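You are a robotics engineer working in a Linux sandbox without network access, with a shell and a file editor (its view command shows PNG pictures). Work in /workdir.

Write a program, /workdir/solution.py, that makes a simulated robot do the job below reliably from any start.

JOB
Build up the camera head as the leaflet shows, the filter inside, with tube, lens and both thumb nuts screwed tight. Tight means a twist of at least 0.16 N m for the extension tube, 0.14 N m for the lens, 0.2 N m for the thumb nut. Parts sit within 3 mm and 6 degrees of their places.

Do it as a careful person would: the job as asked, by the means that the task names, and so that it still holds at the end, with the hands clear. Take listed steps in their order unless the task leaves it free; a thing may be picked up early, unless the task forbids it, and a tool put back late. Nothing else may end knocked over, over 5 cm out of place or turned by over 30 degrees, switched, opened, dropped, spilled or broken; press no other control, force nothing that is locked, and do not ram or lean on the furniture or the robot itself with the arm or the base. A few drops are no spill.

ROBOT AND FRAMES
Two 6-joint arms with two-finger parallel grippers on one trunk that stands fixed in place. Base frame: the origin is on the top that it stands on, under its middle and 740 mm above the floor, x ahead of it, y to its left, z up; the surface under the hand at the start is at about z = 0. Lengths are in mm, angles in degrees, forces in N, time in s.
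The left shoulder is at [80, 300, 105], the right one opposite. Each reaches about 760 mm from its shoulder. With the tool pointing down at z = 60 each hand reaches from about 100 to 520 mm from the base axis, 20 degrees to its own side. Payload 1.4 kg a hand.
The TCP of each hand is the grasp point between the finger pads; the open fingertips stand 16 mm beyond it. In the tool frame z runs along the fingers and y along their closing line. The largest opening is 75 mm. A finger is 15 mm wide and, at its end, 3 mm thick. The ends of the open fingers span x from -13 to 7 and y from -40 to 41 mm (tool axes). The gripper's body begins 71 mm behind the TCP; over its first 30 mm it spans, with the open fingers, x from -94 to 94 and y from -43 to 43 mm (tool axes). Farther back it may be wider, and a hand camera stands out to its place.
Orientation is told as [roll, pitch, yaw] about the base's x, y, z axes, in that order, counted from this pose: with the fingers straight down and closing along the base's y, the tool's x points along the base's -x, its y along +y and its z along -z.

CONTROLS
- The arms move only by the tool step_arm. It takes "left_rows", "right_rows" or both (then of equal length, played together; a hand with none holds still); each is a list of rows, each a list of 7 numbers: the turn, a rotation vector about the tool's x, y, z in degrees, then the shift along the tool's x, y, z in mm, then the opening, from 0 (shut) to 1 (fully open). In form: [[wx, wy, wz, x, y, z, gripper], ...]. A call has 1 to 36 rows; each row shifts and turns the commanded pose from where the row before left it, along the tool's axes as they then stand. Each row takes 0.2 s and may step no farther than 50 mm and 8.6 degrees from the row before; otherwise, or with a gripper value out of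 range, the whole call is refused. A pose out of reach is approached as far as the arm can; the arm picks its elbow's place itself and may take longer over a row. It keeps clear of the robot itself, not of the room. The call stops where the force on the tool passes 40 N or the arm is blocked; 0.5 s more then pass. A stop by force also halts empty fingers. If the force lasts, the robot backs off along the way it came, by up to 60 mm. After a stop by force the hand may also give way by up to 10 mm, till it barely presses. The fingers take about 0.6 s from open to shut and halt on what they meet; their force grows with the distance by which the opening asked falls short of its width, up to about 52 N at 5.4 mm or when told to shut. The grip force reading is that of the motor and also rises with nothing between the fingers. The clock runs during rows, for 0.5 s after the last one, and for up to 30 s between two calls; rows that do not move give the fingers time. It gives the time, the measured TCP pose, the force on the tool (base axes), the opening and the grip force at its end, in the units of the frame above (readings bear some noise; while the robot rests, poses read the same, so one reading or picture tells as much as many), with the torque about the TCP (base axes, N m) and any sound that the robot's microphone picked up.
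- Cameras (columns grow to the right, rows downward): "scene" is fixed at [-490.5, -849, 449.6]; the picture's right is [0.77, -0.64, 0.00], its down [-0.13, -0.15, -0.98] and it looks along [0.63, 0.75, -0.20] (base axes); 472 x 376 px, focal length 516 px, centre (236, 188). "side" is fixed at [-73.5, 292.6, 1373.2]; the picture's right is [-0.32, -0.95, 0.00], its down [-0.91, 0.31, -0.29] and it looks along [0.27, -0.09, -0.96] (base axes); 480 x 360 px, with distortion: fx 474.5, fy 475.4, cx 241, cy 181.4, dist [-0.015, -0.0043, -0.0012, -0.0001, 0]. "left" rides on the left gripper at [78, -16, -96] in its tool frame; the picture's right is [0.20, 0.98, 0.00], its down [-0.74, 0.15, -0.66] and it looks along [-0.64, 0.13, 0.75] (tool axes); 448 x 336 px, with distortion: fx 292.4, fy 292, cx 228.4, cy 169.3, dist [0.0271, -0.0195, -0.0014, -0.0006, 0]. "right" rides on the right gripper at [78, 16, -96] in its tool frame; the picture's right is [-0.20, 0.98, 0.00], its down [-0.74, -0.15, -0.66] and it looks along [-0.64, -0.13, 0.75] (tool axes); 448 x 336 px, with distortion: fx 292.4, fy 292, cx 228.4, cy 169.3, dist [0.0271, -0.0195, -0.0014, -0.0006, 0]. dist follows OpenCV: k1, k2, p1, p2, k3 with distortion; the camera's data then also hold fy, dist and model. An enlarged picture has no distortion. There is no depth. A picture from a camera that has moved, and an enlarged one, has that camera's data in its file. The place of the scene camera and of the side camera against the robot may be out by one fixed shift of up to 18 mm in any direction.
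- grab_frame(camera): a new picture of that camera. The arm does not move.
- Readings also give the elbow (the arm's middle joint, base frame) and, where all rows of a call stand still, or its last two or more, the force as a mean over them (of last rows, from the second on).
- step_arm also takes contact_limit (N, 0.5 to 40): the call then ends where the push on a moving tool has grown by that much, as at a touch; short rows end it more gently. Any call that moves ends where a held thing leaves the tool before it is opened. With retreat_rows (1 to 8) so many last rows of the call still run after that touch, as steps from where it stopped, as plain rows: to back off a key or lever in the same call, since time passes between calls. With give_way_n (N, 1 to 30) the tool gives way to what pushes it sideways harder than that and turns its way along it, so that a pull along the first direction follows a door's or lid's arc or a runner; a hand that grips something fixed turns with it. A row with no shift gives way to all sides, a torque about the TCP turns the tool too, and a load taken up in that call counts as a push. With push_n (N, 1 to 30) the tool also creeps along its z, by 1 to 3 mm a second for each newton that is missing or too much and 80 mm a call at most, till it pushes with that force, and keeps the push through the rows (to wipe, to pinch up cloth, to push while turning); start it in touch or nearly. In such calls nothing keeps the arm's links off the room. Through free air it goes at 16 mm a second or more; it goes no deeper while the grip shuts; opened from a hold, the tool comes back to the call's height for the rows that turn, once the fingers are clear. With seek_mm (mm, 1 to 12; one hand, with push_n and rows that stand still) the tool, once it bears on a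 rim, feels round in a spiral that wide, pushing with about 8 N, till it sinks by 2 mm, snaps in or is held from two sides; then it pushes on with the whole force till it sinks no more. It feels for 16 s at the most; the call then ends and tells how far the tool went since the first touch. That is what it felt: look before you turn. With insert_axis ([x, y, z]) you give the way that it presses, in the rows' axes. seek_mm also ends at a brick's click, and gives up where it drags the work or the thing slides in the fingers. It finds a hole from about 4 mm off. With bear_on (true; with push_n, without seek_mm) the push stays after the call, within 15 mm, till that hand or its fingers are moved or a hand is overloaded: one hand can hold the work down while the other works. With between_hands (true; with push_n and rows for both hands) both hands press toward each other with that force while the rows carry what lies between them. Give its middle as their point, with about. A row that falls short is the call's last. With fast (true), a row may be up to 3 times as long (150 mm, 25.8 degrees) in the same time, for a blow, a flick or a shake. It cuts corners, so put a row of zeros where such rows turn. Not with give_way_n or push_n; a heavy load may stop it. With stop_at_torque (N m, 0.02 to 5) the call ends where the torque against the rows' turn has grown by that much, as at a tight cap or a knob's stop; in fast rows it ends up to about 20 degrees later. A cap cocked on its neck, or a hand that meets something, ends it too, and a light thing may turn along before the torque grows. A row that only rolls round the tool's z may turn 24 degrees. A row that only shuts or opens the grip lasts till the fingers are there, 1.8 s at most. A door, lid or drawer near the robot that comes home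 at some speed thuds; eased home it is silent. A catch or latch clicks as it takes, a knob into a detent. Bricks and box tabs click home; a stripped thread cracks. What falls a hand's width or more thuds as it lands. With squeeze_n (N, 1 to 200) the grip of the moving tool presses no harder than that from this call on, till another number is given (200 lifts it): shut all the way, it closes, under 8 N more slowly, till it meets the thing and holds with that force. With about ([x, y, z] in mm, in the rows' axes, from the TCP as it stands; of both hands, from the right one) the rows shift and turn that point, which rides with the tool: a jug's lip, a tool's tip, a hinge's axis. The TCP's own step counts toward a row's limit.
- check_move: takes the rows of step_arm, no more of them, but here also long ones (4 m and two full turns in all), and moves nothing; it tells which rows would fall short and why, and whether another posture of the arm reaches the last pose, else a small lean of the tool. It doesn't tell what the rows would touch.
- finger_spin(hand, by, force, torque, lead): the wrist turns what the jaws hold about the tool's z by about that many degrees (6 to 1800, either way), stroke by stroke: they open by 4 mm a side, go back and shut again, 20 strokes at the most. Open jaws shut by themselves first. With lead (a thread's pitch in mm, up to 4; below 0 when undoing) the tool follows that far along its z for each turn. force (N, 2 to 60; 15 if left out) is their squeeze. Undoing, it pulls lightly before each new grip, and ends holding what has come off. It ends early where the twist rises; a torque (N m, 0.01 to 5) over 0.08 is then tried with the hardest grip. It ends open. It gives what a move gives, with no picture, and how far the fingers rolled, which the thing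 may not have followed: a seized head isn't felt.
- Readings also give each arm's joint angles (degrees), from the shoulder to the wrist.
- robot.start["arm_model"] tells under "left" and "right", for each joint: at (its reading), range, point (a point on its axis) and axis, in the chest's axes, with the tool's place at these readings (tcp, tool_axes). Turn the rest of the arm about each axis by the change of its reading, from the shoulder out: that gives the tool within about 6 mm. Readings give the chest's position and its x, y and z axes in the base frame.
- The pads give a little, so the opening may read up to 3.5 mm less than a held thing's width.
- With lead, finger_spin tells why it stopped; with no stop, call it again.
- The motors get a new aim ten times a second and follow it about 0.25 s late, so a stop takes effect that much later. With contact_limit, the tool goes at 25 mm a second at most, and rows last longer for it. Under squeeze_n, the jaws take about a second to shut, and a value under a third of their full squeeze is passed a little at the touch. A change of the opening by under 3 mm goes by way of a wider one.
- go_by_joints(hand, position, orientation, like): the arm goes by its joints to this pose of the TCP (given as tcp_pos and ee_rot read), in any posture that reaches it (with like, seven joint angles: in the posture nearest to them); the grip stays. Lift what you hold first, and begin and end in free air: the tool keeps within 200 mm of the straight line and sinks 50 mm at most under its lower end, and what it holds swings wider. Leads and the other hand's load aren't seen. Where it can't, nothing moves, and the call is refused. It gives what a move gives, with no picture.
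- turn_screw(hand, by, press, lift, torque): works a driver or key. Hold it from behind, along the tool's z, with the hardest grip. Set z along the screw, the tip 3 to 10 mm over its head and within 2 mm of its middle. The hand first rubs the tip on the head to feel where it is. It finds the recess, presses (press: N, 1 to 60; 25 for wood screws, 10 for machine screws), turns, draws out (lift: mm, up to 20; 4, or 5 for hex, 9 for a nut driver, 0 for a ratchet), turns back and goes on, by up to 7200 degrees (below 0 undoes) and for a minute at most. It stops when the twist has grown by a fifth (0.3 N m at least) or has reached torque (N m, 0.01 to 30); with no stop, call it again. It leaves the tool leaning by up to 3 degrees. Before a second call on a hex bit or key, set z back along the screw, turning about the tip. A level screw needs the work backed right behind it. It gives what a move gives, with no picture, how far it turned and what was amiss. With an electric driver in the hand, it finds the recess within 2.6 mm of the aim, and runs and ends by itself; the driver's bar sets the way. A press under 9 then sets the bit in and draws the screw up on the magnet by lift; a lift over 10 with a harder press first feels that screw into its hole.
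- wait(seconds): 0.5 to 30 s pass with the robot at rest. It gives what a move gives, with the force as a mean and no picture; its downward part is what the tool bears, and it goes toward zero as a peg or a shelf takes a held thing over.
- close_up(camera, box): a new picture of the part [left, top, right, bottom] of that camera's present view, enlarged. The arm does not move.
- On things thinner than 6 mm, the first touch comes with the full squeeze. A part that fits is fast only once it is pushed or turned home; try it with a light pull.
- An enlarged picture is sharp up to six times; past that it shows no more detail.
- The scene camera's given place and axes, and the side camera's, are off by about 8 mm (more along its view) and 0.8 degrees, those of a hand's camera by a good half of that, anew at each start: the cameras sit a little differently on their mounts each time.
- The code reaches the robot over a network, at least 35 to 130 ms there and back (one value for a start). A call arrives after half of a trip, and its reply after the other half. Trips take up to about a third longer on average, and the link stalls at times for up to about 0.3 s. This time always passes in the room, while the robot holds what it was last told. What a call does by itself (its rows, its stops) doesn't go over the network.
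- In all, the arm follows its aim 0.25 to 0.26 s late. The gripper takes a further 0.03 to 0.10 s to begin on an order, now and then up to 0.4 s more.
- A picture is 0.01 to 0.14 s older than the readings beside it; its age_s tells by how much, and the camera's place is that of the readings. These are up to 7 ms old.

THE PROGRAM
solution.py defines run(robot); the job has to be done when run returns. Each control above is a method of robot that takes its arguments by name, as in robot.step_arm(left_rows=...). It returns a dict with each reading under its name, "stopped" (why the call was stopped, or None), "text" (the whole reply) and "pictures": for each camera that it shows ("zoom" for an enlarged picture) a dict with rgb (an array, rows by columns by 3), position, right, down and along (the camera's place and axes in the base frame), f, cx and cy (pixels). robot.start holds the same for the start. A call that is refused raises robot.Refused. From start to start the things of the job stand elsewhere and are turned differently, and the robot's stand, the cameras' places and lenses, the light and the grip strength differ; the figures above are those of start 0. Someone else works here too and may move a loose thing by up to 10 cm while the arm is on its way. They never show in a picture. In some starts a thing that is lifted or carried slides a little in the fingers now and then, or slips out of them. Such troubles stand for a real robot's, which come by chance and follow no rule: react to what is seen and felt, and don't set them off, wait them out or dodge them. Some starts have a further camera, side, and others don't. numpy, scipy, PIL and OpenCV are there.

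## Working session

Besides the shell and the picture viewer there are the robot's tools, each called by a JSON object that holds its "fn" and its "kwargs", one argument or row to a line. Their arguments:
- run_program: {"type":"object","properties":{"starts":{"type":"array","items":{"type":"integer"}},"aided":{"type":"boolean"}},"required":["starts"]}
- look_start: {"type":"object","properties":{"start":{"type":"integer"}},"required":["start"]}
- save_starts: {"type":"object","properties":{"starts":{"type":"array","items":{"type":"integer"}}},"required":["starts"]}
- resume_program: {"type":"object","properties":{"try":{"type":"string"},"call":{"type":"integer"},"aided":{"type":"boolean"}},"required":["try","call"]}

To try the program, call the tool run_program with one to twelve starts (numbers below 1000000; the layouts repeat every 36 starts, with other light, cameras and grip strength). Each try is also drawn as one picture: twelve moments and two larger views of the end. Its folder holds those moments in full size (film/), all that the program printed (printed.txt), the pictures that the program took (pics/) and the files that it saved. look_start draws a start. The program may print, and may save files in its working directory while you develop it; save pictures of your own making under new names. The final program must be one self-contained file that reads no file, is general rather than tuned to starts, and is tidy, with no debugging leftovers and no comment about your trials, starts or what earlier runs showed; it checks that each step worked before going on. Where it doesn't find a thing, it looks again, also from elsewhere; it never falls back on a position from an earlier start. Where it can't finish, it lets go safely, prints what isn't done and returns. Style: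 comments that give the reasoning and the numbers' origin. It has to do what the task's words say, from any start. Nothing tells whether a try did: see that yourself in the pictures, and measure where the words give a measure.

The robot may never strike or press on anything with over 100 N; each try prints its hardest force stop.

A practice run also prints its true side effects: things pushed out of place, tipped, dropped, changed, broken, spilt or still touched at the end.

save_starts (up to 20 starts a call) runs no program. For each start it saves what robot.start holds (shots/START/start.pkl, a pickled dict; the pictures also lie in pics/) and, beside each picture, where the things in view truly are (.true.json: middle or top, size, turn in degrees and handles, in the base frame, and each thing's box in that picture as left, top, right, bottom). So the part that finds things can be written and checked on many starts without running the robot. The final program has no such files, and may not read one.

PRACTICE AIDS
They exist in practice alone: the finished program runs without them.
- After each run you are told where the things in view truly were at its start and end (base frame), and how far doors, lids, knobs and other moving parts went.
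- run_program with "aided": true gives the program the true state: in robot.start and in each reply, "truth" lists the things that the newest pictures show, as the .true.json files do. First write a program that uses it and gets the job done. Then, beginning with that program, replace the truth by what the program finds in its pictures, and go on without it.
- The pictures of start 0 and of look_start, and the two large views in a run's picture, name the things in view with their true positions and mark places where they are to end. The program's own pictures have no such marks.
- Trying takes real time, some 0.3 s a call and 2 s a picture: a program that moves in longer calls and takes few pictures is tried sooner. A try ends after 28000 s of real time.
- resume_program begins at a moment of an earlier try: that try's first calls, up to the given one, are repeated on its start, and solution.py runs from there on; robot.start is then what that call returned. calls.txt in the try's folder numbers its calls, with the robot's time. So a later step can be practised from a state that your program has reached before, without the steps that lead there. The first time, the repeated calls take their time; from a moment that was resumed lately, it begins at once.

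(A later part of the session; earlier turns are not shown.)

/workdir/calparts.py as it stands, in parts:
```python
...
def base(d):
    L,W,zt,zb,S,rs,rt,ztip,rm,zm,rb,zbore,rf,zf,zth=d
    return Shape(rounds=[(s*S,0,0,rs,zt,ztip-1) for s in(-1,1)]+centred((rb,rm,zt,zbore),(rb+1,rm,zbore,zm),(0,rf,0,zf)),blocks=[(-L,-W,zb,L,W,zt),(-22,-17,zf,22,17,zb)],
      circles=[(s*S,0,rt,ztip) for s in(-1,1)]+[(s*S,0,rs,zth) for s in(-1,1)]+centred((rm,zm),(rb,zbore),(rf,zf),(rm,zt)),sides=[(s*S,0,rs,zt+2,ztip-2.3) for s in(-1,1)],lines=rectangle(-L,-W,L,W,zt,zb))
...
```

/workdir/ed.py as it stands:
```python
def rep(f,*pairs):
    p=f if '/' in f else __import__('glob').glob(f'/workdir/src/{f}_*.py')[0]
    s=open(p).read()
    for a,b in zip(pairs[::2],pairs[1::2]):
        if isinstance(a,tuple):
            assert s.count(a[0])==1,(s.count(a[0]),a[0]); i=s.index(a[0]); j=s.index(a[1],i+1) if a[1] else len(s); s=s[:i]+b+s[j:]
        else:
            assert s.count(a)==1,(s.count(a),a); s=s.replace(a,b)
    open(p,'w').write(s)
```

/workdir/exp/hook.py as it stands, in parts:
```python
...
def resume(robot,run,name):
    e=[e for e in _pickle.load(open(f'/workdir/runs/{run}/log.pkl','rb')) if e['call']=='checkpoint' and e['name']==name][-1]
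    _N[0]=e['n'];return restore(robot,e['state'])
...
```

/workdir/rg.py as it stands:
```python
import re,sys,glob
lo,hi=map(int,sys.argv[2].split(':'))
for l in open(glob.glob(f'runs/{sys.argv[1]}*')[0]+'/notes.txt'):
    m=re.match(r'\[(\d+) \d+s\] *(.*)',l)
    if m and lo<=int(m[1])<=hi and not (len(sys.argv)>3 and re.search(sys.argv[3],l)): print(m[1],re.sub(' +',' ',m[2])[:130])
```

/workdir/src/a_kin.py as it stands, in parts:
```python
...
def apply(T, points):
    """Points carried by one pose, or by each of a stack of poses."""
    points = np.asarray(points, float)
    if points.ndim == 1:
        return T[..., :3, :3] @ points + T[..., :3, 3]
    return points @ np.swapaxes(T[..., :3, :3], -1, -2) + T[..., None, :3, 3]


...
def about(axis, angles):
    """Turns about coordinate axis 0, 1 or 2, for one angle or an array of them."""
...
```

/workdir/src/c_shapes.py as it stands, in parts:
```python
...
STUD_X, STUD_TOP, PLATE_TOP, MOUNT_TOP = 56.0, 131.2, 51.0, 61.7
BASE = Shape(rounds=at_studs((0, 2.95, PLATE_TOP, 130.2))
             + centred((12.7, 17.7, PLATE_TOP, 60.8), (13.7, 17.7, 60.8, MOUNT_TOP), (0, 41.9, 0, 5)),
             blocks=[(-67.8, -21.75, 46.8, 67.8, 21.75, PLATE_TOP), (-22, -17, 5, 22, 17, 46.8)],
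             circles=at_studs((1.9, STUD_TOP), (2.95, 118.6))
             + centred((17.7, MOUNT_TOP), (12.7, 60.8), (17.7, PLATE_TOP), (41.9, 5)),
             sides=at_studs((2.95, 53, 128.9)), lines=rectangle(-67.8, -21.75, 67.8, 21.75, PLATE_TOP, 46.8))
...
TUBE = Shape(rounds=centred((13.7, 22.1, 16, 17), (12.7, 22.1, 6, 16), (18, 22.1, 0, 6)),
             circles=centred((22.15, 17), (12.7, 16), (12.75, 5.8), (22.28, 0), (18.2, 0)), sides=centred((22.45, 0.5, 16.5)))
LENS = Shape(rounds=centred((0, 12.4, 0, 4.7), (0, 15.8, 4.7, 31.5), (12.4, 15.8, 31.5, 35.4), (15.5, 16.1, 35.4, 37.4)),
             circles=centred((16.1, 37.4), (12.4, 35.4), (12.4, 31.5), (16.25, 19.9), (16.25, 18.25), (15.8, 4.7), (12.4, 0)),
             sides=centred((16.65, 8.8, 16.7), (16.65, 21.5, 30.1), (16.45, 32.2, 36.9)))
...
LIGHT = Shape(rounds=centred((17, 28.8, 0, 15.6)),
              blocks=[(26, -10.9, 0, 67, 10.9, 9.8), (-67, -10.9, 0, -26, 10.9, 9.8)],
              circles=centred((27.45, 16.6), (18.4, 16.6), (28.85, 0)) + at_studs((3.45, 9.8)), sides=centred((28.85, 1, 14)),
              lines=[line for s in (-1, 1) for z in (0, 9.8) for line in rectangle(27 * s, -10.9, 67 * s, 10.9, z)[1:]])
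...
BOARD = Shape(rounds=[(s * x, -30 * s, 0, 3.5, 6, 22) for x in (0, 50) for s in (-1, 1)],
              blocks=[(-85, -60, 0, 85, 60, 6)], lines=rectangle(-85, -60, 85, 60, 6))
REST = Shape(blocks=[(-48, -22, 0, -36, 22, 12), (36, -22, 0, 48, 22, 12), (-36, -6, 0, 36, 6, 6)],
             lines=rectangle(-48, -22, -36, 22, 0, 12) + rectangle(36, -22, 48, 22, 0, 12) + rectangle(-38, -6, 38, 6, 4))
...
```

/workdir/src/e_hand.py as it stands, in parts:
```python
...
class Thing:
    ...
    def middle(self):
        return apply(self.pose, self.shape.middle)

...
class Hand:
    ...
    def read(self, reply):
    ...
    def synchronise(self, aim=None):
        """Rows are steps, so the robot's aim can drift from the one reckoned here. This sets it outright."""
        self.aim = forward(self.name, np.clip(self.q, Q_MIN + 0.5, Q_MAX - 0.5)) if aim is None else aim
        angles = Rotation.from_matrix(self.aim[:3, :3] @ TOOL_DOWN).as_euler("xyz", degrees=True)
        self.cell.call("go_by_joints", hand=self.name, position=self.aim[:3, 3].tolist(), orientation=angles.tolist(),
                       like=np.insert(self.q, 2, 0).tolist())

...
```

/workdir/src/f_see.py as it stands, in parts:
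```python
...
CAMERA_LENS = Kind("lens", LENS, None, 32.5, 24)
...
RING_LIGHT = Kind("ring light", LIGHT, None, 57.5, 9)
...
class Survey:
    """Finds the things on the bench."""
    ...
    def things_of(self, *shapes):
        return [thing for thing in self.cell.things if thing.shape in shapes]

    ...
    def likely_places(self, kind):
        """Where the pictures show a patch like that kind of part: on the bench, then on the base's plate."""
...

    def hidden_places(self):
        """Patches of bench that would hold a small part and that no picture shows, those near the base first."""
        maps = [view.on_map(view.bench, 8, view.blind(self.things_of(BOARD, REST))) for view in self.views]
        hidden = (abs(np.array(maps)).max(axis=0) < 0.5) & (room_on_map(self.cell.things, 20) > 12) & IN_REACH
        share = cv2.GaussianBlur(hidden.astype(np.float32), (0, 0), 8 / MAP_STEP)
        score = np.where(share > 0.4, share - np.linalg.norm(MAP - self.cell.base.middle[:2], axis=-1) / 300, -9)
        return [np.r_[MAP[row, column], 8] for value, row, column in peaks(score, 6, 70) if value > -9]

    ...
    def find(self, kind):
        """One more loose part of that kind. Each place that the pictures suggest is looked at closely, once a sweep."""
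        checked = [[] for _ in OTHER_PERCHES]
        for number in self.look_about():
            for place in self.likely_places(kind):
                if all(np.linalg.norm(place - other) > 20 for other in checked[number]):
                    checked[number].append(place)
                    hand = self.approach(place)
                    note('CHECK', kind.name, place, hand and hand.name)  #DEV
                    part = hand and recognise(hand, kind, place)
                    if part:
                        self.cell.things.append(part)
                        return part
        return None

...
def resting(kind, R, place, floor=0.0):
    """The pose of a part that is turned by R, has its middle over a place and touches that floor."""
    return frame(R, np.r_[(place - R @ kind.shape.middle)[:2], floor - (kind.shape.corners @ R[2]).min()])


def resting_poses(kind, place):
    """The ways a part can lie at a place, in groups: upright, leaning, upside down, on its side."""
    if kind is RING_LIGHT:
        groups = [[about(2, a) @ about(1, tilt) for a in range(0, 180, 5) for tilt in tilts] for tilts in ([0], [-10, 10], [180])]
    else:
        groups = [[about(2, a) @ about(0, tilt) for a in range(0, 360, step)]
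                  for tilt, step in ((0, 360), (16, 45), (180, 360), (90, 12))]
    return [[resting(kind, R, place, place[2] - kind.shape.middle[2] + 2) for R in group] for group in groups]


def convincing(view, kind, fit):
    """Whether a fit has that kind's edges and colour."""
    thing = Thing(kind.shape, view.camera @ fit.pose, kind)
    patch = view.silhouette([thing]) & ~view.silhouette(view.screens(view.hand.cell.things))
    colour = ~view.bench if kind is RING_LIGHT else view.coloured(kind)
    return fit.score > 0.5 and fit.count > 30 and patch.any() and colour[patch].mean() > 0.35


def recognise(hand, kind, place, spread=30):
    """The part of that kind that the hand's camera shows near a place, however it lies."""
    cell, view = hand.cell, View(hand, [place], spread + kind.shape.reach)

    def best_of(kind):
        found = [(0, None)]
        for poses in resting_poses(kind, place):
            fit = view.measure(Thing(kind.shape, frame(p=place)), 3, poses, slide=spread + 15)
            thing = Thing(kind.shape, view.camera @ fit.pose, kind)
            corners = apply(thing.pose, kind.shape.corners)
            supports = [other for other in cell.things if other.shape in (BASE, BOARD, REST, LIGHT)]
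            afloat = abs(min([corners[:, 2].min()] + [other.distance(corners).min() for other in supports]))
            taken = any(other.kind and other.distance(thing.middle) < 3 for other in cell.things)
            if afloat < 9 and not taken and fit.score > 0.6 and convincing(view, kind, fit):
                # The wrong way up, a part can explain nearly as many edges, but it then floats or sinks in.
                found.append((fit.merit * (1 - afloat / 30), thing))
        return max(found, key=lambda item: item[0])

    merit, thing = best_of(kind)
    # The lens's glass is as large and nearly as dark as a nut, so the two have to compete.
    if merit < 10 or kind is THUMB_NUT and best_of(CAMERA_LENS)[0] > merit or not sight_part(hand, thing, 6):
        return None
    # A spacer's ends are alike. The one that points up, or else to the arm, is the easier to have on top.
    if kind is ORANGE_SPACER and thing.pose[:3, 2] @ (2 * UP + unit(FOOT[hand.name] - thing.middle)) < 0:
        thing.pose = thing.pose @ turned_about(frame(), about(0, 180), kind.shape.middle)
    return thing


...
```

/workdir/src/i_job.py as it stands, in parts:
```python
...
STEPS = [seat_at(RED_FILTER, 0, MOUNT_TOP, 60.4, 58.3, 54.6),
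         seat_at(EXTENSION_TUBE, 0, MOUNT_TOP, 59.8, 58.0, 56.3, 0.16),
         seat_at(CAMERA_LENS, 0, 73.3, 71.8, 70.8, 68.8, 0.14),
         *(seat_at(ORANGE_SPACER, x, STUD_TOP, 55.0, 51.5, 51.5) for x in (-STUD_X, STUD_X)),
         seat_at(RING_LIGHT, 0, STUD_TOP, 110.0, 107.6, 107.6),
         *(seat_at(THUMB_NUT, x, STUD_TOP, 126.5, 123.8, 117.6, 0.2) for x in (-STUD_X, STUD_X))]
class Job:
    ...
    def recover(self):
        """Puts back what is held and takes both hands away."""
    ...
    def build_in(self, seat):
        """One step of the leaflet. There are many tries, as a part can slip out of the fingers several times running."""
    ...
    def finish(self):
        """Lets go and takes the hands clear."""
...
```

{"fn": "run_program", "kwargs": {
  "starts": [219335,394639,382845,141966,106418,653571,922240,310742,633498,557604,245396,269731]
}}

```text
start 219335: the program ran to its end; ended at 1478 s after 611 calls; force stops 0; side effects: none; picture: runs/037_start219335/film.png
truly, at the start (base frame, mm): red filter middle [157.0, 187.0, 5.0], turned -102.0 degrees; ring light middle [233.0, -19.0, 8.0], turned -62.0 degrees; spacer middle [486.0, 186.0, 28.0], turned 57.0 degrees; spacer middle [282.0, 89.0, 28.0], turned 6.0 degrees; extension tube middle [222.0, 295.0, 9.0], turned 134.0 degrees; lens middle [494.0, 135.0, 19.0], turned -2.0 degrees; thumb nut middle [369.0, -42.0, 8.0], turned -95.0 degrees; thumb nut middle [457.0, 40.0, 8.0], turned 107.0 degrees; optics board middle [370.0, 320.0, 11.0], turned -90.0 degrees; light rest middle [410.0, -120.0, 6.0], turned -90.0 degrees; leaflet middle [637.0, 69.0, 133.0], turned -91.0 degrees
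truly, at the end (base frame, mm): red filter middle [370.0, 100.0, 59.0], turned -72.0 degrees; ring light middle [370.0, 100.0, 116.0], turned -90.0 degrees; spacer middle [370.0, 156.0, 80.0], turned -34.0 degrees; spacer middle [370.0, 43.0, 80.0], turned -45.0 degrees; extension tube middle [370.0, 100.0, 65.0], turned 12.0 degrees; lens middle [370.0, 100.0, 88.0], turned 27.0 degrees; thumb nut middle [370.0, 156.0, 125.0], turned -111.0 degrees; thumb nut middle [370.0, 44.0, 125.0], turned -1.0 degrees; optics board middle [370.0, 320.0, 11.0], turned -90.0 degrees; light rest middle [410.0, -120.0, 6.0], turned -90.0 degrees
[611 1478s] end real 1194.78 cpu 114.20

start 394639: the program ran to its end; ended at 1030 s after 509 calls; force stops 0; side effects: none; picture: runs/037_start394639/film.png
truly, at the start (base frame, mm): red filter middle [423.0, 39.0, 5.0], turned 172.0 degrees; ring light middle [374.0, -187.0, 15.0], turned -143.0 degrees; spacer middle [450.0, -90.0, 28.0], turned 97.0 degrees; spacer middle [342.0, 312.0, 7.0], turned 71.0 degrees; extension tube middle [210.0, 115.0, 9.0], turned 78.0 degrees; lens middle [254.0, -108.0, 19.0], turned -144.0 degrees; thumb nut middle [246.0, -27.0, 8.0], turned -138.0 degrees; thumb nut middle [253.0, -404.0, 8.0], turned -133.0 degrees; light rest middle [393.0, -250.0, 6.0], turned -106.0 degrees; optics board middle [417.0, 207.0, 11.0], turned -100.0 degrees; leaflet middle [629.0, -162.0, 133.0], turned -102.0 degrees; box of nitrile gloves middle [690.0, 480.0, 33.0], turned -86.0 degrees
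truly, at the end (base frame, mm): red filter middle [370.0, -50.0, 59.0], turned -172.0 degrees; ring light middle [374.0, -187.0, 15.0], turned -143.0 degrees; spacer middle [450.0, -90.0, 28.0], turned 97.0 degrees; spacer middle [342.0, 312.0, 7.0], turned 71.0 degrees; extension tube middle [370.0, -50.0, 65.0], turned 113.0 degrees; lens middle [375.0, -47.0, 87.0], turned -80.0 degrees; thumb nut middle [246.0, -27.0, 8.0], turned -138.0 degrees; thumb nut middle [253.0, -404.0, 8.0], turned -133.0 degrees; light rest middle [393.0, -250.0, 6.0], turned -106.0 degrees; optics board middle [417.0, 207.0, 11.0], turned -100.0 degrees
the right arm stopped in row 19 (right hand): the held thing left the tool; the commanded pose is now the measured one; trying again
Stopped: the lens is nowhere to be seen. Not built in: lens, spacer, spacer, ring light, thumb nut, thumb nut.
[509 1030s] end real 822.63 cpu 105.83

start 382845: the program ran to its end; ended at 1579 s after 645 calls; force stops 0; side effects: none; picture: runs/037_start382845/film.png
truly, at the start (base frame, mm): red filter middle [260.0, 115.0, 5.0], turned 122.0 degrees; ring light middle [363.0, -332.0, 8.0], turned 178.0 degrees; spacer middle [483.0, -105.0, 28.0], turned -137.0 degrees; spacer middle [373.0, -65.0, 28.0], turned 110.0 degrees; extension tube middle [178.0, -77.0, 9.0], turned 159.0 degrees; lens middle [255.0, -207.0, 19.0], turned -179.0 degrees; thumb nut middle [267.0, -119.0, 8.0], turned -174.0 degrees; thumb nut middle [428.0, -208.0, 8.0], turned 93.0 degrees; light rest middle [356.0, -418.0, 6.0], turned -114.0 degrees; optics board middle [370.0, 70.0, 11.0], turned -90.0 degrees; leaflet middle [632.0, -146.0, 133.0], turned -87.0 degrees; box of nitrile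 gloves middle [690.0, 380.0, 33.0], turned -86.0 degrees
truly, at the end (base frame, mm): red filter middle [370.0, -150.0, 59.0], turned 22.0 degrees; ring light middle [370.0, -150.0, 116.0], turned -90.0 degrees; spacer middle [371.0, -94.0, 80.0], turned -166.0 degrees; spacer middle [370.0, -206.0, 80.0], turned 151.0 degrees; extension tube middle [370.0, -150.0, 65.0], turned -11.0 degrees; lens middle [370.0, -150.0, 88.0], turned -3.0 degrees; thumb nut middle [370.0, -94.0, 125.0], turned 148.0 degrees; thumb nut middle [370.0, -206.0, 125.0], turned -95.0 degrees; light rest middle [356.0, -418.0, 6.0], turned -114.0 degrees
the ring light is not where it was; trying again
[645 1579s] end real 1271.41 cpu 120.27

start 141966: the program ran to its end; ended at 1753 s after 755 calls; force stops 0; side effects: none; picture: runs/037_start141966/film.png
truly, at the start (base frame, mm): red filter middle [484.0, 25.0, 5.0], turned 92.0 degrees; ring light middle [256.0, -102.0, 8.0], turned 150.0 degrees; spacer middle [228.0, 21.0, 28.0], turned 130.0 degrees; spacer middle [347.0, 305.0, 28.0], turned -19.0 degrees; extension tube middle [114.0, 21.0, 9.0], turned 146.0 degrees; lens middle [223.0, 146.0, 19.0], turned 24.0 degrees; thumb nut middle [418.0, -6.0, 8.0], turned 23.0 degrees; thumb nut middle [323.0, -264.0, 8.0], turned -135.0 degrees; light rest middle [410.0, -270.0, 6.0], turned -90.0 degrees; optics board middle [370.0, 170.0, 11.0], turned -90.0 degrees; leaflet middle [660.0, -123.0, 133.0], turned -96.0 degrees; box of nitrile gloves middle [690.0, 480.0, 33.0], turned -86.0 degrees
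truly, at the end (base frame, mm): red filter middle [370.0, -50.0, 59.0], turned 111.0 degrees; ring light middle [370.0, -50.0, 116.0], turned -90.0 degrees; spacer middle [370.0, -106.0, 80.0], turned 169.0 degrees; spacer middle [371.0, 6.0, 80.0], turned -59.0 degrees; extension tube middle [370.0, -50.0, 65.0], turned 175.0 degrees; lens middle [370.0, -50.0, 88.0], turned -148.0 degrees; thumb nut middle [370.0, -106.0, 125.0], turned -5.0 degrees; thumb nut middle [370.0, 6.0, 125.0], turned -138.0 degrees; light rest middle [410.0, -270.0, 6.0], turned -90.0 degrees; optics board middle [370.0, 170.0, 11.0], turned -90.0 degrees
the lens does not go in; trying again
[755 1753s] end real 1415.83 cpu 124.83

start 106418: the program ran to its end; ended at 1741 s after 755 calls; force stops 0; side effects: none; picture: runs/037_start106418/film.png
truly, at the start (base frame, mm): red filter middle [347.0, -135.0, 5.0], turned 41.0 degrees; ring light middle [207.0, -416.0, 8.0], turned -51.0 degrees; spacer middle [413.0, 107.0, 34.0], turned 140.0 degrees; spacer middle [260.0, -8.0, 28.0], turned -13.0 degrees; extension tube middle [430.0, -145.0, 9.0], turned -80.0 degrees; lens middle [491.0, 257.0, 19.0], turned -115.0 degrees; thumb nut middle [207.0, 102.0, 8.0], turned -70.0 degrees; thumb nut middle [213.0, -374.0, 8.0], turned -150.0 degrees; light rest middle [410.0, -270.0, 6.0], turned -90.0 degrees; optics board middle [370.0, 170.0, 11.0], turned -90.0 degrees; box of nitrile gloves middle [690.0, 480.0, 33.0], turned -86.0 degrees; leaflet middle [667.0, 11.0, 133.0], turned -95.0 degrees
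truly, at the end (base frame, mm): red filter middle [370.0, -50.0, 59.0], turned 88.0 degrees; ring light middle [370.0, -50.0, 116.0], turned 90.0 degrees; spacer middle [370.0, 6.0, 80.0], turned 92.0 degrees; spacer middle [370.0, -106.0, 80.0], turned 24.0 degrees; extension tube middle [370.0, -50.0, 65.0], turned -3.0 degrees; lens middle [370.0, -50.0, 88.0], turned -144.0 degrees; thumb nut middle [370.0, -106.0, 125.0], turned -59.0 degrees; thumb nut middle [370.0, 6.0, 125.0], turned -41.0 degrees; light rest middle [410.0, -270.0, 6.0], turned -90.0 degrees; optics board middle [370.0, 170.0, 11.0], turned -90.0 degrees
the filter does not go in; trying again
the filter does not go in; trying again
[755 1741s] end real 1394.27 cpu 145.22

start 653571: the program ran to its end; ended at 1575 s after 703 calls; force stops 0; side effects: none; picture: runs/037_start653571/film.png
truly, at the start (base frame, mm): red filter middle [185.0, 126.0, 5.0], turned 168.0 degrees; ring light middle [370.0, -295.0, 14.0], turned 77.0 degrees; spacer middle [139.0, 92.0, 28.0], turned -67.0 degrees; spacer middle [356.0, 37.0, 28.0], turned -43.0 degrees; extension tube middle [482.0, -80.0, 9.0], turned -145.0 degrees; lens middle [441.0, 250.0, 25.0], turned 72.0 degrees; thumb nut middle [452.0, -184.0, 8.0], turned -139.0 degrees; thumb nut middle [234.0, 19.0, 8.0], turned 65.0 degrees; light rest middle [428.0, -273.0, 6.0], turned -108.0 degrees; optics board middle [405.0, 189.0, 11.0], turned -104.0 degrees; box of nitrile gloves middle [690.0, 480.0, 33.0], turned -86.0 degrees; leaflet middle [652.0, -8.0, 133.0], turned -93.0 degrees
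truly, at the end (base frame, mm): red filter middle [370.0, -50.0, 59.0], turned 58.0 degrees; ring light middle [370.0, -50.0, 116.0], turned 90.0 degrees; spacer middle [371.0, 6.0, 80.0], turned -19.0 degrees; spacer middle [370.0, -106.0, 80.0], turned 34.0 degrees; extension tube middle [370.0, -50.0, 65.0], turned -69.0 degrees; lens middle [370.0, -50.0, 88.0], turned -28.0 degrees; thumb nut middle [370.0, -106.0, 125.0], turned -121.0 degrees; thumb nut middle [370.0, 6.0, 125.0], turned 93.0 degrees; light rest middle [428.0, -273.0, 6.0], turned -108.0 degrees; optics board middle [405.0, 189.0, 11.0], turned -104.0 degrees
[703 1576s] end real 1284.27 cpu 115.98

start 922240: the program ran to its end; ended at 1594 s after 660 calls; force stops 0; side effects: none; picture: runs/037_start922240/film.png
truly, at the start (base frame, mm): red filter middle [476.0, 537.0, 8.0], turned -69.0 degrees; ring light middle [441.0, 175.0, 11.0], turned 109.0 degrees; spacer middle [632.0, 377.0, 28.0], turned 178.0 degrees; spacer middle [456.0, 273.0, 28.0], turned -16.0 degrees; extension tube middle [222.0, 555.0, 9.0], turned 36.0 degrees; lens middle [186.0, 295.0, 19.0], turned 137.0 degrees; thumb nut middle [289.0, 191.0, 8.0], turned 85.0 degrees; thumb nut middle [147.0, 59.0, 8.0], turned 32.0 degrees; optics board middle [401.0, 497.0, 11.0], turned -97.0 degrees; leaflet middle [620.0, 129.0, 133.0], turned -89.0 degrees; light rest middle [410.0, 30.0, 6.0], turned -90.0 degrees
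truly, at the end (base frame, mm): red filter middle [370.0, 250.0, 59.0], turned 120.0 degrees; ring light middle [370.0, 250.0, 116.0], turned -90.0 degrees; spacer middle [371.0, 306.0, 80.0], turned -108.0 degrees; spacer middle [370.0, 194.0, 80.0], turned -115.0 degrees; extension tube middle [370.0, 250.0, 65.0], turned 130.0 degrees; lens middle [370.0, 250.0, 88.0], turned 179.0 degrees; thumb nut middle [370.0, 194.0, 125.0], turned 89.0 degrees; thumb nut middle [370.0, 306.0, 125.0], turned 136.0 degrees; optics board middle [401.0, 497.0, 11.0], turned -97.0 degrees
[660 1594s] end real 1315.57 cpu 134.76

start 310742: the program ran to its end; ended at 1715 s after 728 calls; force stops 0; side effects: none; picture: runs/037_start310742/film.png
truly, at the start (base frame, mm): red filter middle [243.0, -62.0, 5.0], turned -94.0 degrees; ring light middle [396.0, -99.0, 8.0], turned 72.0 degrees; spacer middle [419.0, 254.0, 28.0], turned -160.0 degrees; spacer middle [59.0, 151.0, 28.0], turned 47.0 degrees; extension tube middle [170.0, -91.0, 9.0], turned 47.0 degrees; lens middle [299.0, -21.0, 19.0], turned -84.0 degrees; thumb nut middle [432.0, -270.0, 8.0], turned 130.0 degrees; thumb nut middle [424.0, -357.0, 8.0], turned 172.0 degrees; light rest middle [360.0, -320.0, 6.0], turned -90.0 degrees; optics board middle [320.0, 120.0, 11.0], turned -90.0 degrees; box of nitrile gloves middle [640.0, 430.0, 33.0], turned -86.0 degrees; leaflet middle [586.0, -41.0, 133.0], turned -96.0 degrees
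truly, at the end (base frame, mm): red filter middle [320.0, -100.0, 59.0], turned 163.0 degrees; ring light middle [320.0, -100.0, 116.0], turned 90.0 degrees; spacer middle [321.0, -44.0, 80.0], turned 148.0 degrees; spacer middle [320.0, -156.0, 80.0], turned -1.0 degrees; extension tube middle [320.0, -100.0, 65.0], turned 74.0 degrees; lens middle [320.0, -100.0, 88.0], turned -137.0 degrees; thumb nut middle [320.0, -156.0, 125.0], turned 176.0 degrees; thumb nut middle [320.0, -44.0, 125.0], turned -178.0 degrees; light rest middle [360.0, -320.0, 6.0], turned -90.0 degrees; optics board middle [320.0, 120.0, 11.0], turned -90.0 degrees
the extension tube is not where it was; trying again
[728 1715s] end real 1323.01 cpu 129.08

start 633498: the program ran to its end; ended at 1734 s after 735 calls; force stops 0; side effects: none; picture: runs/037_start633498/film.png
truly, at the start (base frame, mm): red filter middle [257.0, -67.0, 5.0], turned -178.0 degrees; ring light middle [413.0, -198.0, 16.0], turned 179.0 degrees; spacer middle [159.0, 120.0, 34.0], turned -10.0 degrees; spacer middle [398.0, 52.0, 28.0], turned 34.0 degrees; extension tube middle [217.0, 210.0, 15.0], turned -137.0 degrees; lens middle [356.0, 136.0, 19.0], turned 142.0 degrees; thumb nut middle [312.0, -252.0, 8.0], turned 142.0 degrees; thumb nut middle [424.0, -23.0, 8.0], turned -5.0 degrees; light rest middle [400.0, -260.0, 6.0], turned -75.0 degrees; optics board middle [212.0, 187.0, 11.0], turned -92.0 degrees; leaflet middle [618.0, 79.0, 133.0], turned -92.0 degrees; box of nitrile gloves middle [640.0, 530.0, 33.0], turned -86.0 degrees
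truly, at the end (base frame, mm): red filter middle [320.0, 0.0, 59.0], turned 172.0 degrees; ring light middle [320.0, 0.0, 116.0], turned -90.0 degrees; spacer middle [320.0, 56.0, 80.0], turned -51.0 degrees; spacer middle [320.0, -56.0, 80.0], turned -7.0 degrees; extension tube middle [320.0, 0.0, 65.0], turned 143.0 degrees; lens middle [320.0, 0.0, 88.0], turned 102.0 degrees; thumb nut middle [320.0, 56.0, 125.0], turned -171.0 degrees; thumb nut middle [320.0, -56.0, 125.0], turned -57.0 degrees; optics board middle [212.0, 187.0, 11.0], turned -92.0 degrees; light rest middle [400.0, -261.0, 6.0], turned -75.0 degrees
the thumb nut does not run down its thread; trying again
[735 1734s] end real 1389.64 cpu 126.78

start 557604: the program ran to its end; ended at 1594 s after 639 calls; force stops 0; side effects: none; picture: runs/037_start557604/film.png
truly, at the start (base frame, mm): red filter middle [424.0, 453.0, 5.0], turned 92.0 degrees; ring light middle [384.0, -29.0, 8.0], turned 4.0 degrees; spacer middle [386.0, 175.0, 28.0], turned -169.0 degrees; spacer middle [289.0, 167.0, 28.0], turned -17.0 degrees; extension tube middle [182.0, 167.0, 9.0], turned -65.0 degrees; lens middle [492.0, 167.0, 19.0], turned 1.0 degrees; thumb nut middle [233.0, 32.0, 8.0], turned 79.0 degrees; thumb nut middle [300.0, 58.0, 8.0], turned 128.0 degrees; optics board middle [370.0, 320.0, 11.0], turned -90.0 degrees; light rest middle [361.0, -108.0, 6.0], turned -120.0 degrees; leaflet middle [646.0, 62.0, 133.0], turned -97.0 degrees
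truly, at the end (base frame, mm): red filter middle [370.0, 100.0, 59.0], turned -62.0 degrees; ring light middle [370.0, 100.0, 116.0], turned -90.0 degrees; spacer middle [371.0, 44.0, 80.0], turned -47.0 degrees; spacer middle [370.0, 156.0, 80.0], turned -67.0 degrees; extension tube middle [370.0, 100.0, 65.0], turned -123.0 degrees; lens middle [370.0, 100.0, 88.0], turned 3.0 degrees; thumb nut middle [370.0, 156.0, 125.0], turned 23.0 degrees; thumb nut middle [370.0, 44.0, 125.0], turned 94.0 degrees; optics board middle [370.0, 320.0, 11.0], turned -90.0 degrees
the jaws did not shut squarely on the spacer; trying again
the spacer does not show where it was put; trying again
[639 1594s] end real 1267.17 cpu 123.04

start 245396: the program ran to its end; ended at 1693 s after 703 calls; force stops 0; side effects: none; picture: runs/037_start245396/film.png
truly, at the start (base frame, mm): red filter middle [134.0, 231.0, 5.0], turned 153.0 degrees; ring light middle [114.0, 149.0, 8.0], turned -15.0 degrees; spacer middle [209.0, 392.0, 28.0], turned 175.0 degrees; spacer middle [316.0, 559.0, 28.0], turned 156.0 degrees; extension tube middle [419.0, 445.0, 13.0], turned -36.0 degrees; lens middle [272.0, 248.0, 19.0], turned 69.0 degrees; thumb nut middle [319.0, 42.0, 8.0], turned -176.0 degrees; thumb nut middle [388.0, 99.0, 8.0], turned -21.0 degrees; optics board middle [344.0, 387.0, 11.0], turned -102.0 degrees; light rest middle [310.0, -70.0, 6.0], turned -90.0 degrees; leaflet middle [544.0, 51.0, 133.0], turned -88.0 degrees; box of nitrile gloves middle [590.0, 680.0, 33.0], turned -86.0 degrees
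truly, at the end (base frame, mm): red filter middle [270.0, 150.0, 59.0], turned -148.0 degrees; ring light middle [270.0, 150.0, 116.0], turned 90.0 degrees; spacer middle [270.0, 94.0, 80.0], turned 65.0 degrees; spacer middle [270.0, 206.0, 80.0], turned 117.0 degrees; extension tube middle [270.0, 150.0, 65.0], turned -125.0 degrees; lens middle [270.0, 150.0, 88.0], turned 166.0 degrees; thumb nut middle [270.0, 94.0, 125.0], turned 12.0 degrees; thumb nut middle [270.0, 206.0, 125.0], turned -124.0 degrees; optics board middle [344.0, 387.0, 11.0], turned -102.0 degrees
the left arm fell short of a pose or met something; trying again
the left arm stopped in row 25 (left hand): the held thing left the tool; the commanded pose is now the measured one; trying again
[703 1692s] end real 1353.03 cpu 144.51

start 269731: the program ran to its end; ended at 1581 s after 677 calls; force stops 0; side effects: none; picture: runs/037_start269731/film.png
truly, at the start (base frame, mm): red filter middle [138.0, 124.0, 5.0], turned 98.0 degrees; ring light middle [296.0, -67.0, 8.0], turned 177.0 degrees; spacer middle [393.0, 65.0, 28.0], turned 11.0 degrees; spacer middle [287.0, 146.0, 28.0], turned 82.0 degrees; extension tube middle [388.0, 277.0, 9.0], turned 86.0 degrees; lens middle [158.0, -9.0, 19.0], turned -5.0 degrees; thumb nut middle [338.0, 129.0, 8.0], turned 88.0 degrees; thumb nut middle [141.0, 40.0, 8.0], turned 178.0 degrees; optics board middle [270.0, 270.0, 11.0], turned -90.0 degrees; light rest middle [310.0, -170.0, 6.0], turned -90.0 degrees; leaflet middle [550.0, 84.0, 133.0], turned -85.0 degrees; box of nitrile gloves middle [590.0, 580.0, 33.0], turned -86.0 degrees
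truly, at the end (base frame, mm): red filter middle [270.0, 50.0, 59.0], turned 9.0 degrees; ring light middle [270.0, 50.0, 116.0], turned -90.0 degrees; spacer middle [270.0, -6.0, 80.0], turned -77.0 degrees; spacer middle [270.0, 106.0, 80.0], turned 155.0 degrees; extension tube middle [270.0, 50.0, 65.0], turned 95.0 degrees; lens middle [270.0, 50.0, 88.0], turned 12.0 degrees; thumb nut middle [270.0, 106.0, 125.0], turned 53.0 degrees; thumb nut middle [270.0, -6.0, 125.0], turned 130.0 degrees; optics board middle [270.0, 270.0, 11.0], turned -90.0 degrees; light rest middle [310.0, -170.0, 6.0], turned -90.0 degrees
the right arm stopped in row 8 (right hand): the held thing left the tool; the commanded pose is now the measured one; trying again
[677 1581s] end real 1282.36 cpu 129.90
```

```bash
cd /workdir && ./sm 037_start394639 | tail -5 | cut -c1-150; n=$(grep -m1 "TROUBLE" runs/037_start394639/notes.txt | sed -E 's/^\[([0-9]+).*/\1/'); python3 rg.py 037_start394639 $n:$((n+60)) | head -24; grep CHECK runs/037_start394639/notes.txt | tail -12 | cut -c1-80
```

```text
178 STROKES left 25 216 144.00
244 plans [left, 2.82, right, 2.86]
244 PLAN lens right True lean 15 [44 1 123 47 99 46.] [38 24 79 63 85 -10.]
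261 TROUBLE the right arm stopped in row 19 right hand: the held thing left the tool; the commanded pose is now the measured one
505 TROUBLE the lens is nowhere to be seen
261 TROUBLE the right arm stopped in row 19 (right hand): the held thing left the tool; the commanded pose is now the measured one
267 fit 267 right BASE 0.91 239 at [369.4 -45.7 0.4] tilt 0.15 moved [-0.4 1. 0.4] | learn True chi 2
268 fit 268 right LENS 0.24 293 at [366.7 -46.3 64.1] tilt 0.57 moved [-3.2 0.4 -6.7]
270 fit 270 right BASE 0.81 226 at [370.1 -47.2 -0.1] tilt 0.17 moved [ 0.3 -0.6 -0.1] | learn True chi 1
271 fit 271 right LENS 0.30 349 at [371.4 -46.4 71.3] tilt 4.00 moved [1.6 0.3 0.5]
273 fit 273 right LENS 0.30 324 at [371.6 -46.3 72.3] tilt 5.60 moved [ 0.3 1.1 -20. ]
296 CHECK lens [452. -24. 18.7] right
297 fit 297 right LENS 0.20 91 at [418.7 -60. -9.3] tilt 9.16 moved [-33.3 -36. -28. ]
297 fit 297 right LENS 0.23 116 at [427. -56.9 -5. ] tilt 11.31 moved [-25. -32.9 -23.7]
297 fit 297 right LENS 0.36 72 at [406.3 -48.4 49.9] tilt 166.61 moved [-45.7 -24.4 31.2]
297 fit 297 right LENS 0.41 104 at [409.7 -78.8 17. ] tilt 104.12 moved [-42.3 -54.8 -1.7]
301 fit 301 left BASE 0.94 198 at [369.6 -47.2 0.4] tilt 0.01 moved [-0.3 -0.4 0.4] | learn True chi 0
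301 CHECK lens [352. 4. 18.7] left
302 fit 302 left LENS 0.39 79 at [362.1 -45. -4.9] tilt 12.70 moved [ 10.1 -49. -23.6]
302 fit 302 left LENS 0.46 53 at [346.3 -42.8 -16.5] tilt 23.35 moved [ -5.7 -46.8 -35.2]
302 fit 302 left LENS 0.38 90 at [359.5 -37. 32.3] tilt 166.65 moved [ 7.5 -41. 13.6]
302 fit 302 left LENS 0.52 31 at [369.5 -60.9 22.2] tilt 98.28 moved [ 17.5 -64.9 3.5]
305 CHECK lens [ 328. -188. 18.7] right
306 fit 306 right LENS 0.39 190 at [ 363.2 -184. 10.7] tilt 11.70 moved [35.2 4. -8. ]
306 fit 306 right LENS 0.42 223 at [ 358.1 -182. 13.5] tilt 14.43 moved [30.1 6. -5.2]
306 fit 306 right LENS 0.37 186 at [ 359.2 -177.9 53.8] tilt 172.14 moved [31.2 10.1 35.1]
306 fit 306 right LENS 0.43 235 at [ 338.6 -171.1 43.8] tilt 104.85 moved [10.6 16.9 25.1]
309 CHECK lens [596. 388. 18.7] left
310 fit 310 left LENS 0.22 220 at [632.4 397.3 21.7] tilt 15.60 moved [36.4 9.3 3. ]
[439 890s] CHECK lens [604.  460.   18.7] left
[441 894s] CHECK lens [372.  628.   18.7] left
[443 898s] CHECK lens [600.  504.   18.7] left
[445 902s] CHECK lens [124.  628.   18.7] left
[455 921s] CHECK lens [352.    0.   18.7] left
[465 941s] CHECK lens [412.   40.   18.7] left
[469 951s] CHECK lens [ 424.  -180.    18.7] right
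[472 954s] CHECK lens [388.  -16.   69.7] right
[480 967s] CHECK lens [368.   24.   18.7] left
[487 983s] CHECK lens [500.  -28.   18.7] right
[496 1002s] CHECK lens [ 372.  -140.    18.7] right
[504 1021s] CHECK lens [452.  -64.   18.7] right
```

```bash
cd /workdir && python3 rg.py 037_start394639 472:474; python3 see.py 037_start394639 268 271 473 -r
```

```text
472 fit 472 right BASE 0.86 273 at [370.2 -46.8 0.7] tilt 0.19 moved [ 0.5 -0.1 0.7] | learn True chi 2
472 CHECK lens [388. -16. 69.7] right
473 fit 473 right LENS 0.44 74 at [367.7 -43.3 39.6] tilt 15.21 moved [-20.3 -27.3 -30.1]
473 fit 473 right LENS 0.46 53 at [362.3 -40.1 38.7] tilt 22.95 moved [-25.7 -24.1 -31. ]
473 fit 473 right LENS 0.40 50 at [374.6 -33.5 72.1] tilt 172.13 moved [-13.4 -17.5 2.4]
473 fit 473 right LENS 0.50 69 at [369.9 -44.3 58.3] tilt 90.66 moved [-18.1 -28.3 -11.4]
```

View /workdir/v/a.png

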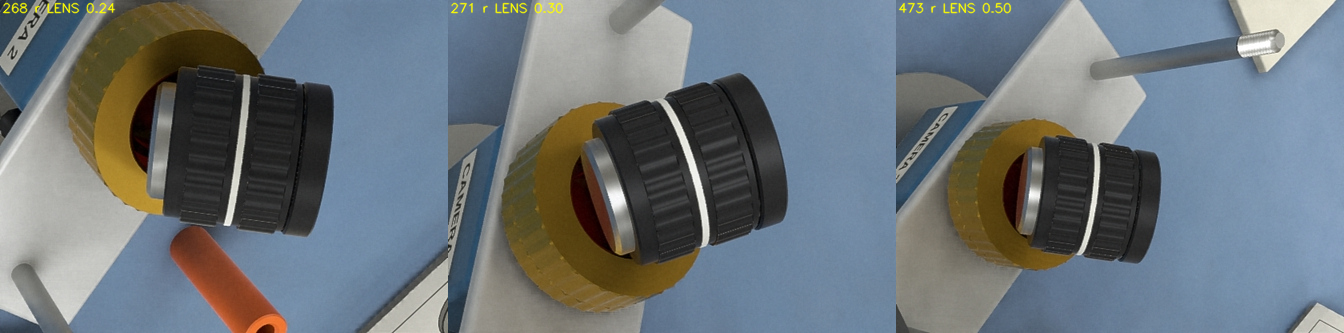

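```bash
cd /workdir && python3 - <<'E'
from ed import rep
rep('f','''    def hidden_places(self):
''','''    def places_on_head(self, kind):
        """On top of what is built so far, where a part that slips from the fingers may come to rest."""
        built = [thing for thing in self.things_of(TUBE, LENS, LIGHT) if thing.on_base is not None]
        top = max([MOUNT_TOP] + [apply(thing.on_base, thing.shape.corners)[:, 2].max() for thing in built])
        along = (0, -45, 45) if any(thing.kind is RING_LIGHT for thing in built) else (0,)   # the light's arms
        return [apply(self.cell.base.pose, (x, 0, top + kind.shape.middle[2])) for x in along]

    def hidden_places(self):
''','''            for place in self.likely_places(kind):
''','''            for place in self.likely_places(kind) + self.places_on_head(kind):
''',('def resting_poses(kind, place):','def convincing('),'''def resting_poses(kind, place, propped):
    """The ways a part can lie at a place, in groups: upright, leaning, upside down, on its side; if propped, in between."""
    if kind is RING_LIGHT:
        tips = [[about(axis, tilt), about(axis, -tilt)] for axis in (0, 1) for tilt in (22, 40)] if propped else [
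            [about(1, tilt) for tilt in tilts] for tilts in ([0], [-10, 10], [180])]
        groups = [[about(2, a) @ tip for a in range(0, 180, 5) for tip in group] for group in tips]
    else:
        tilts = [(tilt, 15) for tilt in (35, 53, 71, 112, 135, 158)] if propped else [(0, 360), (16, 45), (180, 360), (90, 12)]
        groups = [[about(2, a) @ about(0, tilt) for a in range(0, 360, step)] for tilt, step in tilts]
    return [[resting(kind, R, place, place[2] - kind.shape.middle[2] + 2) for R in group] for group in groups]


''','''    def best_of(kind):
        found = [(0, None)]
        for poses in resting_poses(kind, place):
''','''    def best_of(kind, propped=False):
        found = [(0, None)]
        for poses in resting_poses(kind, place, propped):
''','''            supports = [other for other in cell.things if other.shape in (BASE, BOARD, REST, LIGHT)]
''','''            supports = [other for other in cell.things if other.kind or other.shape in (BASE, BOARD, REST)]
''','''    merit, thing = best_of(kind)
''','''    merit, thing = best_of(kind)
    if merit < 10:
        merit, thing = best_of(kind, propped=True)
''')
E
cat > exp/e16.py <<'E'
def run(robot):
    job=Job(robot)
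    cell=job.cell=resume(robot,'037_start394639','done 1');cell.unmapped.clear();job.survey=Survey(cell)
    for h in cell.hands:
        h.read(robot.start);h.synchronise()
    cell.things=[t for t in cell.things if not (t.kind is CAMERA_LENS and t.on_base is None)]
    job.recover()
    job.build_in(STEPS[2]);job.finish()
E
python3 build.py exp/e16.py; sed -n 259,263p runs/037_start394639/calls.txt | cut -c1-150
```

```text
2102 lines
259 541.6 s step_arm
260 546.6 s step_arm
261 547.4 s go_by_joints
262 548.4 s step_arm
263 550.5 s step_arm
```

{"fn": "resume_program", "kwargs": {
  "try": "037_start394639",
  "call": 261
}}

```text
start 394639: the program ran to its end; ended at 847 s after 130 calls; force stops 0; side effects: none; picture: runs/038_start394639/film.png
truly, at the start (base frame, mm): red filter middle [423.0, 39.0, 5.0], turned 172.0 degrees; ring light middle [374.0, -187.0, 15.0], turned -143.0 degrees; spacer middle [450.0, -90.0, 28.0], turned 97.0 degrees; spacer middle [342.0, 312.0, 7.0], turned 71.0 degrees; extension tube middle [210.0, 115.0, 9.0], turned 78.0 degrees; lens middle [254.0, -108.0, 19.0], turned -144.0 degrees; thumb nut middle [246.0, -27.0, 8.0], turned -138.0 degrees; thumb nut middle [253.0, -404.0, 8.0], turned -133.0 degrees; light rest middle [393.0, -250.0, 6.0], turned -106.0 degrees; optics board middle [417.0, 207.0, 11.0], turned -100.0 degrees; leaflet middle [629.0, -162.0, 133.0], turned -102.0 degrees; box of nitrile gloves middle [690.0, 480.0, 33.0], turned -86.0 degrees
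truly, at the end (base frame, mm): red filter middle [370.0, -50.0, 59.0], turned -172.0 degrees; ring light middle [374.0, -187.0, 15.0], turned -143.0 degrees; spacer middle [450.0, -90.0, 28.0], turned 97.0 degrees; spacer middle [342.0, 312.0, 7.0], turned 71.0 degrees; extension tube middle [370.0, -50.0, 65.0], turned 113.0 degrees; lens middle [370.0, -50.0, 88.0], turned -101.0 degrees; thumb nut middle [246.0, -27.0, 8.0], turned -138.0 degrees; thumb nut middle [253.0, -404.0, 8.0], turned -133.0 degrees; light rest middle [393.0, -250.0, 6.0], turned -106.0 degrees; optics board middle [417.0, 207.0, 11.0], turned -100.0 degrees
[372 847s] end real 185.39 cpu 27.70
```

```bash
cd /workdir && ./sm 038_start394639 | cut -c1-150; grep -E "fit .* LENS 0.[6-9]" runs/038_start394639/notes.txt | head -5 | cut -c1-120; for s in 141966 106418 633498 557604 245396; do echo == $s; ./sm 037_start$s | grep -B1 -A2 TROUBLE | cut -c1-150; done
```

```text
291 plans [left, 2.23, right, 1.92]
291 PLAN lens left True lean 65 [53 33 68 68 89 -100.] [72 43 81 57 154 -88.]
326 PUT [0.18 0.62 1.89] 0.77
330 STROKES right 10 390 230.00
[275 602s]    fit 275 left LENS 0.76 94 at [343.3 -44.9  28.9] tilt 54.30 moved [ -8.7 -48.9  10.2]
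[275 602s]    fit 275 left LENS 0.85 45 at [365.7 -43.5  15. ] tilt 124.07 moved [ 13.7 -47.5  -3.7]
[275 602s]    fit 275 left LENS 0.93 38 at [368.4 -43.4  10.9] tilt 123.91 moved [ 16.4 -47.4  -7.8]
[288 634s]    fit 288 right LENS 0.73 200 at [359.7 -52.6  79.2] tilt 63.19 moved [-10.2  -5.9 -12.8]
[289 634s]    fit 289 right LENS 0.65 432 at [359.2 -52.5  80. ] tilt 63.22 moved [-0.5  0.1  0.8]
== 141966
248 PLAN lens right True lean 20 [57 42 72 62 68 96.] [53 22 88 67 108 -98.]
365 TROUBLE the lens does not go in
378 STROKES right 10 388 228.00
419 plans [left, 2.49, right, 2.57]
== 106418
102 PLAN filter right True lean 10 [16 18 111 53 79 93.] [48 25 88 67 99 -101.]
155 TROUBLE the filter does not go in
170 plans [left, 1.3, right, 2.06]
170 PLAN filter right True lean 10 [15 17 112 53 79 92.] [27 23 91 65 80 109.]
226 TROUBLE the filter does not go in
240 plans [left, 1.29, right, 1.99, right, 1.87, right, 1.87, right, 1.87]
240 PLAN filter right True lean 0 [20 17 110 55 89 97.] [32 35 70 77 89 63.]
== 633498
562 STROKES left 15 306 146.00
677 TROUBLE the thumb nut does not run down its thread
686 STROKES left 15 306 146.00
== 557604
293 PLAN spacer left True lean 25 [16 20 97 66 66 -96.] [39 14 94 46 86 -7.]
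307 TROUBLE the jaws did not shut squarely on the spacer
317 plans [left, 1.98, right, -8.0]
317 PLAN spacer left True lean 40 [-3 29 101 63 53 72.] [62 18 104 50 131 -99.]
361 TROUBLE the spacer does not show where it was put
371 plans [left, 2.57, right, 2.43]
371 PLAN spacer left True lean 25 [35 -13 133 38 104 33.] [23 2 108 47 80 -23.]
== 245396
99 SOUND left hand out of reach, approached as far as the arm can: row 20 row 20: the arm would meet the robots body; short by 11.0 mm and 3.0 degrees
100 TROUBLE the left arm fell short of a pose or met something
110 plans [left, 0.92, right, -8.11, left, 1.18]
110 PLAN filter left False lean 20 [11 -7 143 62 80 27.] [53 31 94 67 73 49.]
--
417 PLAN ring light left True lean 10 [53 -4 135 57 83 35.] [20 -11 116 72 80 108.]
431 TROUBLE the left arm stopped in row 25 left hand: the held thing left the tool; the commanded pose is now the measured one
468 plans [left, 2.67, right, 2.25]
468 PLAN ring light left True lean 25 [54 -26 149 40 106 39.] [33 -16 118 54 82 -18.]
```

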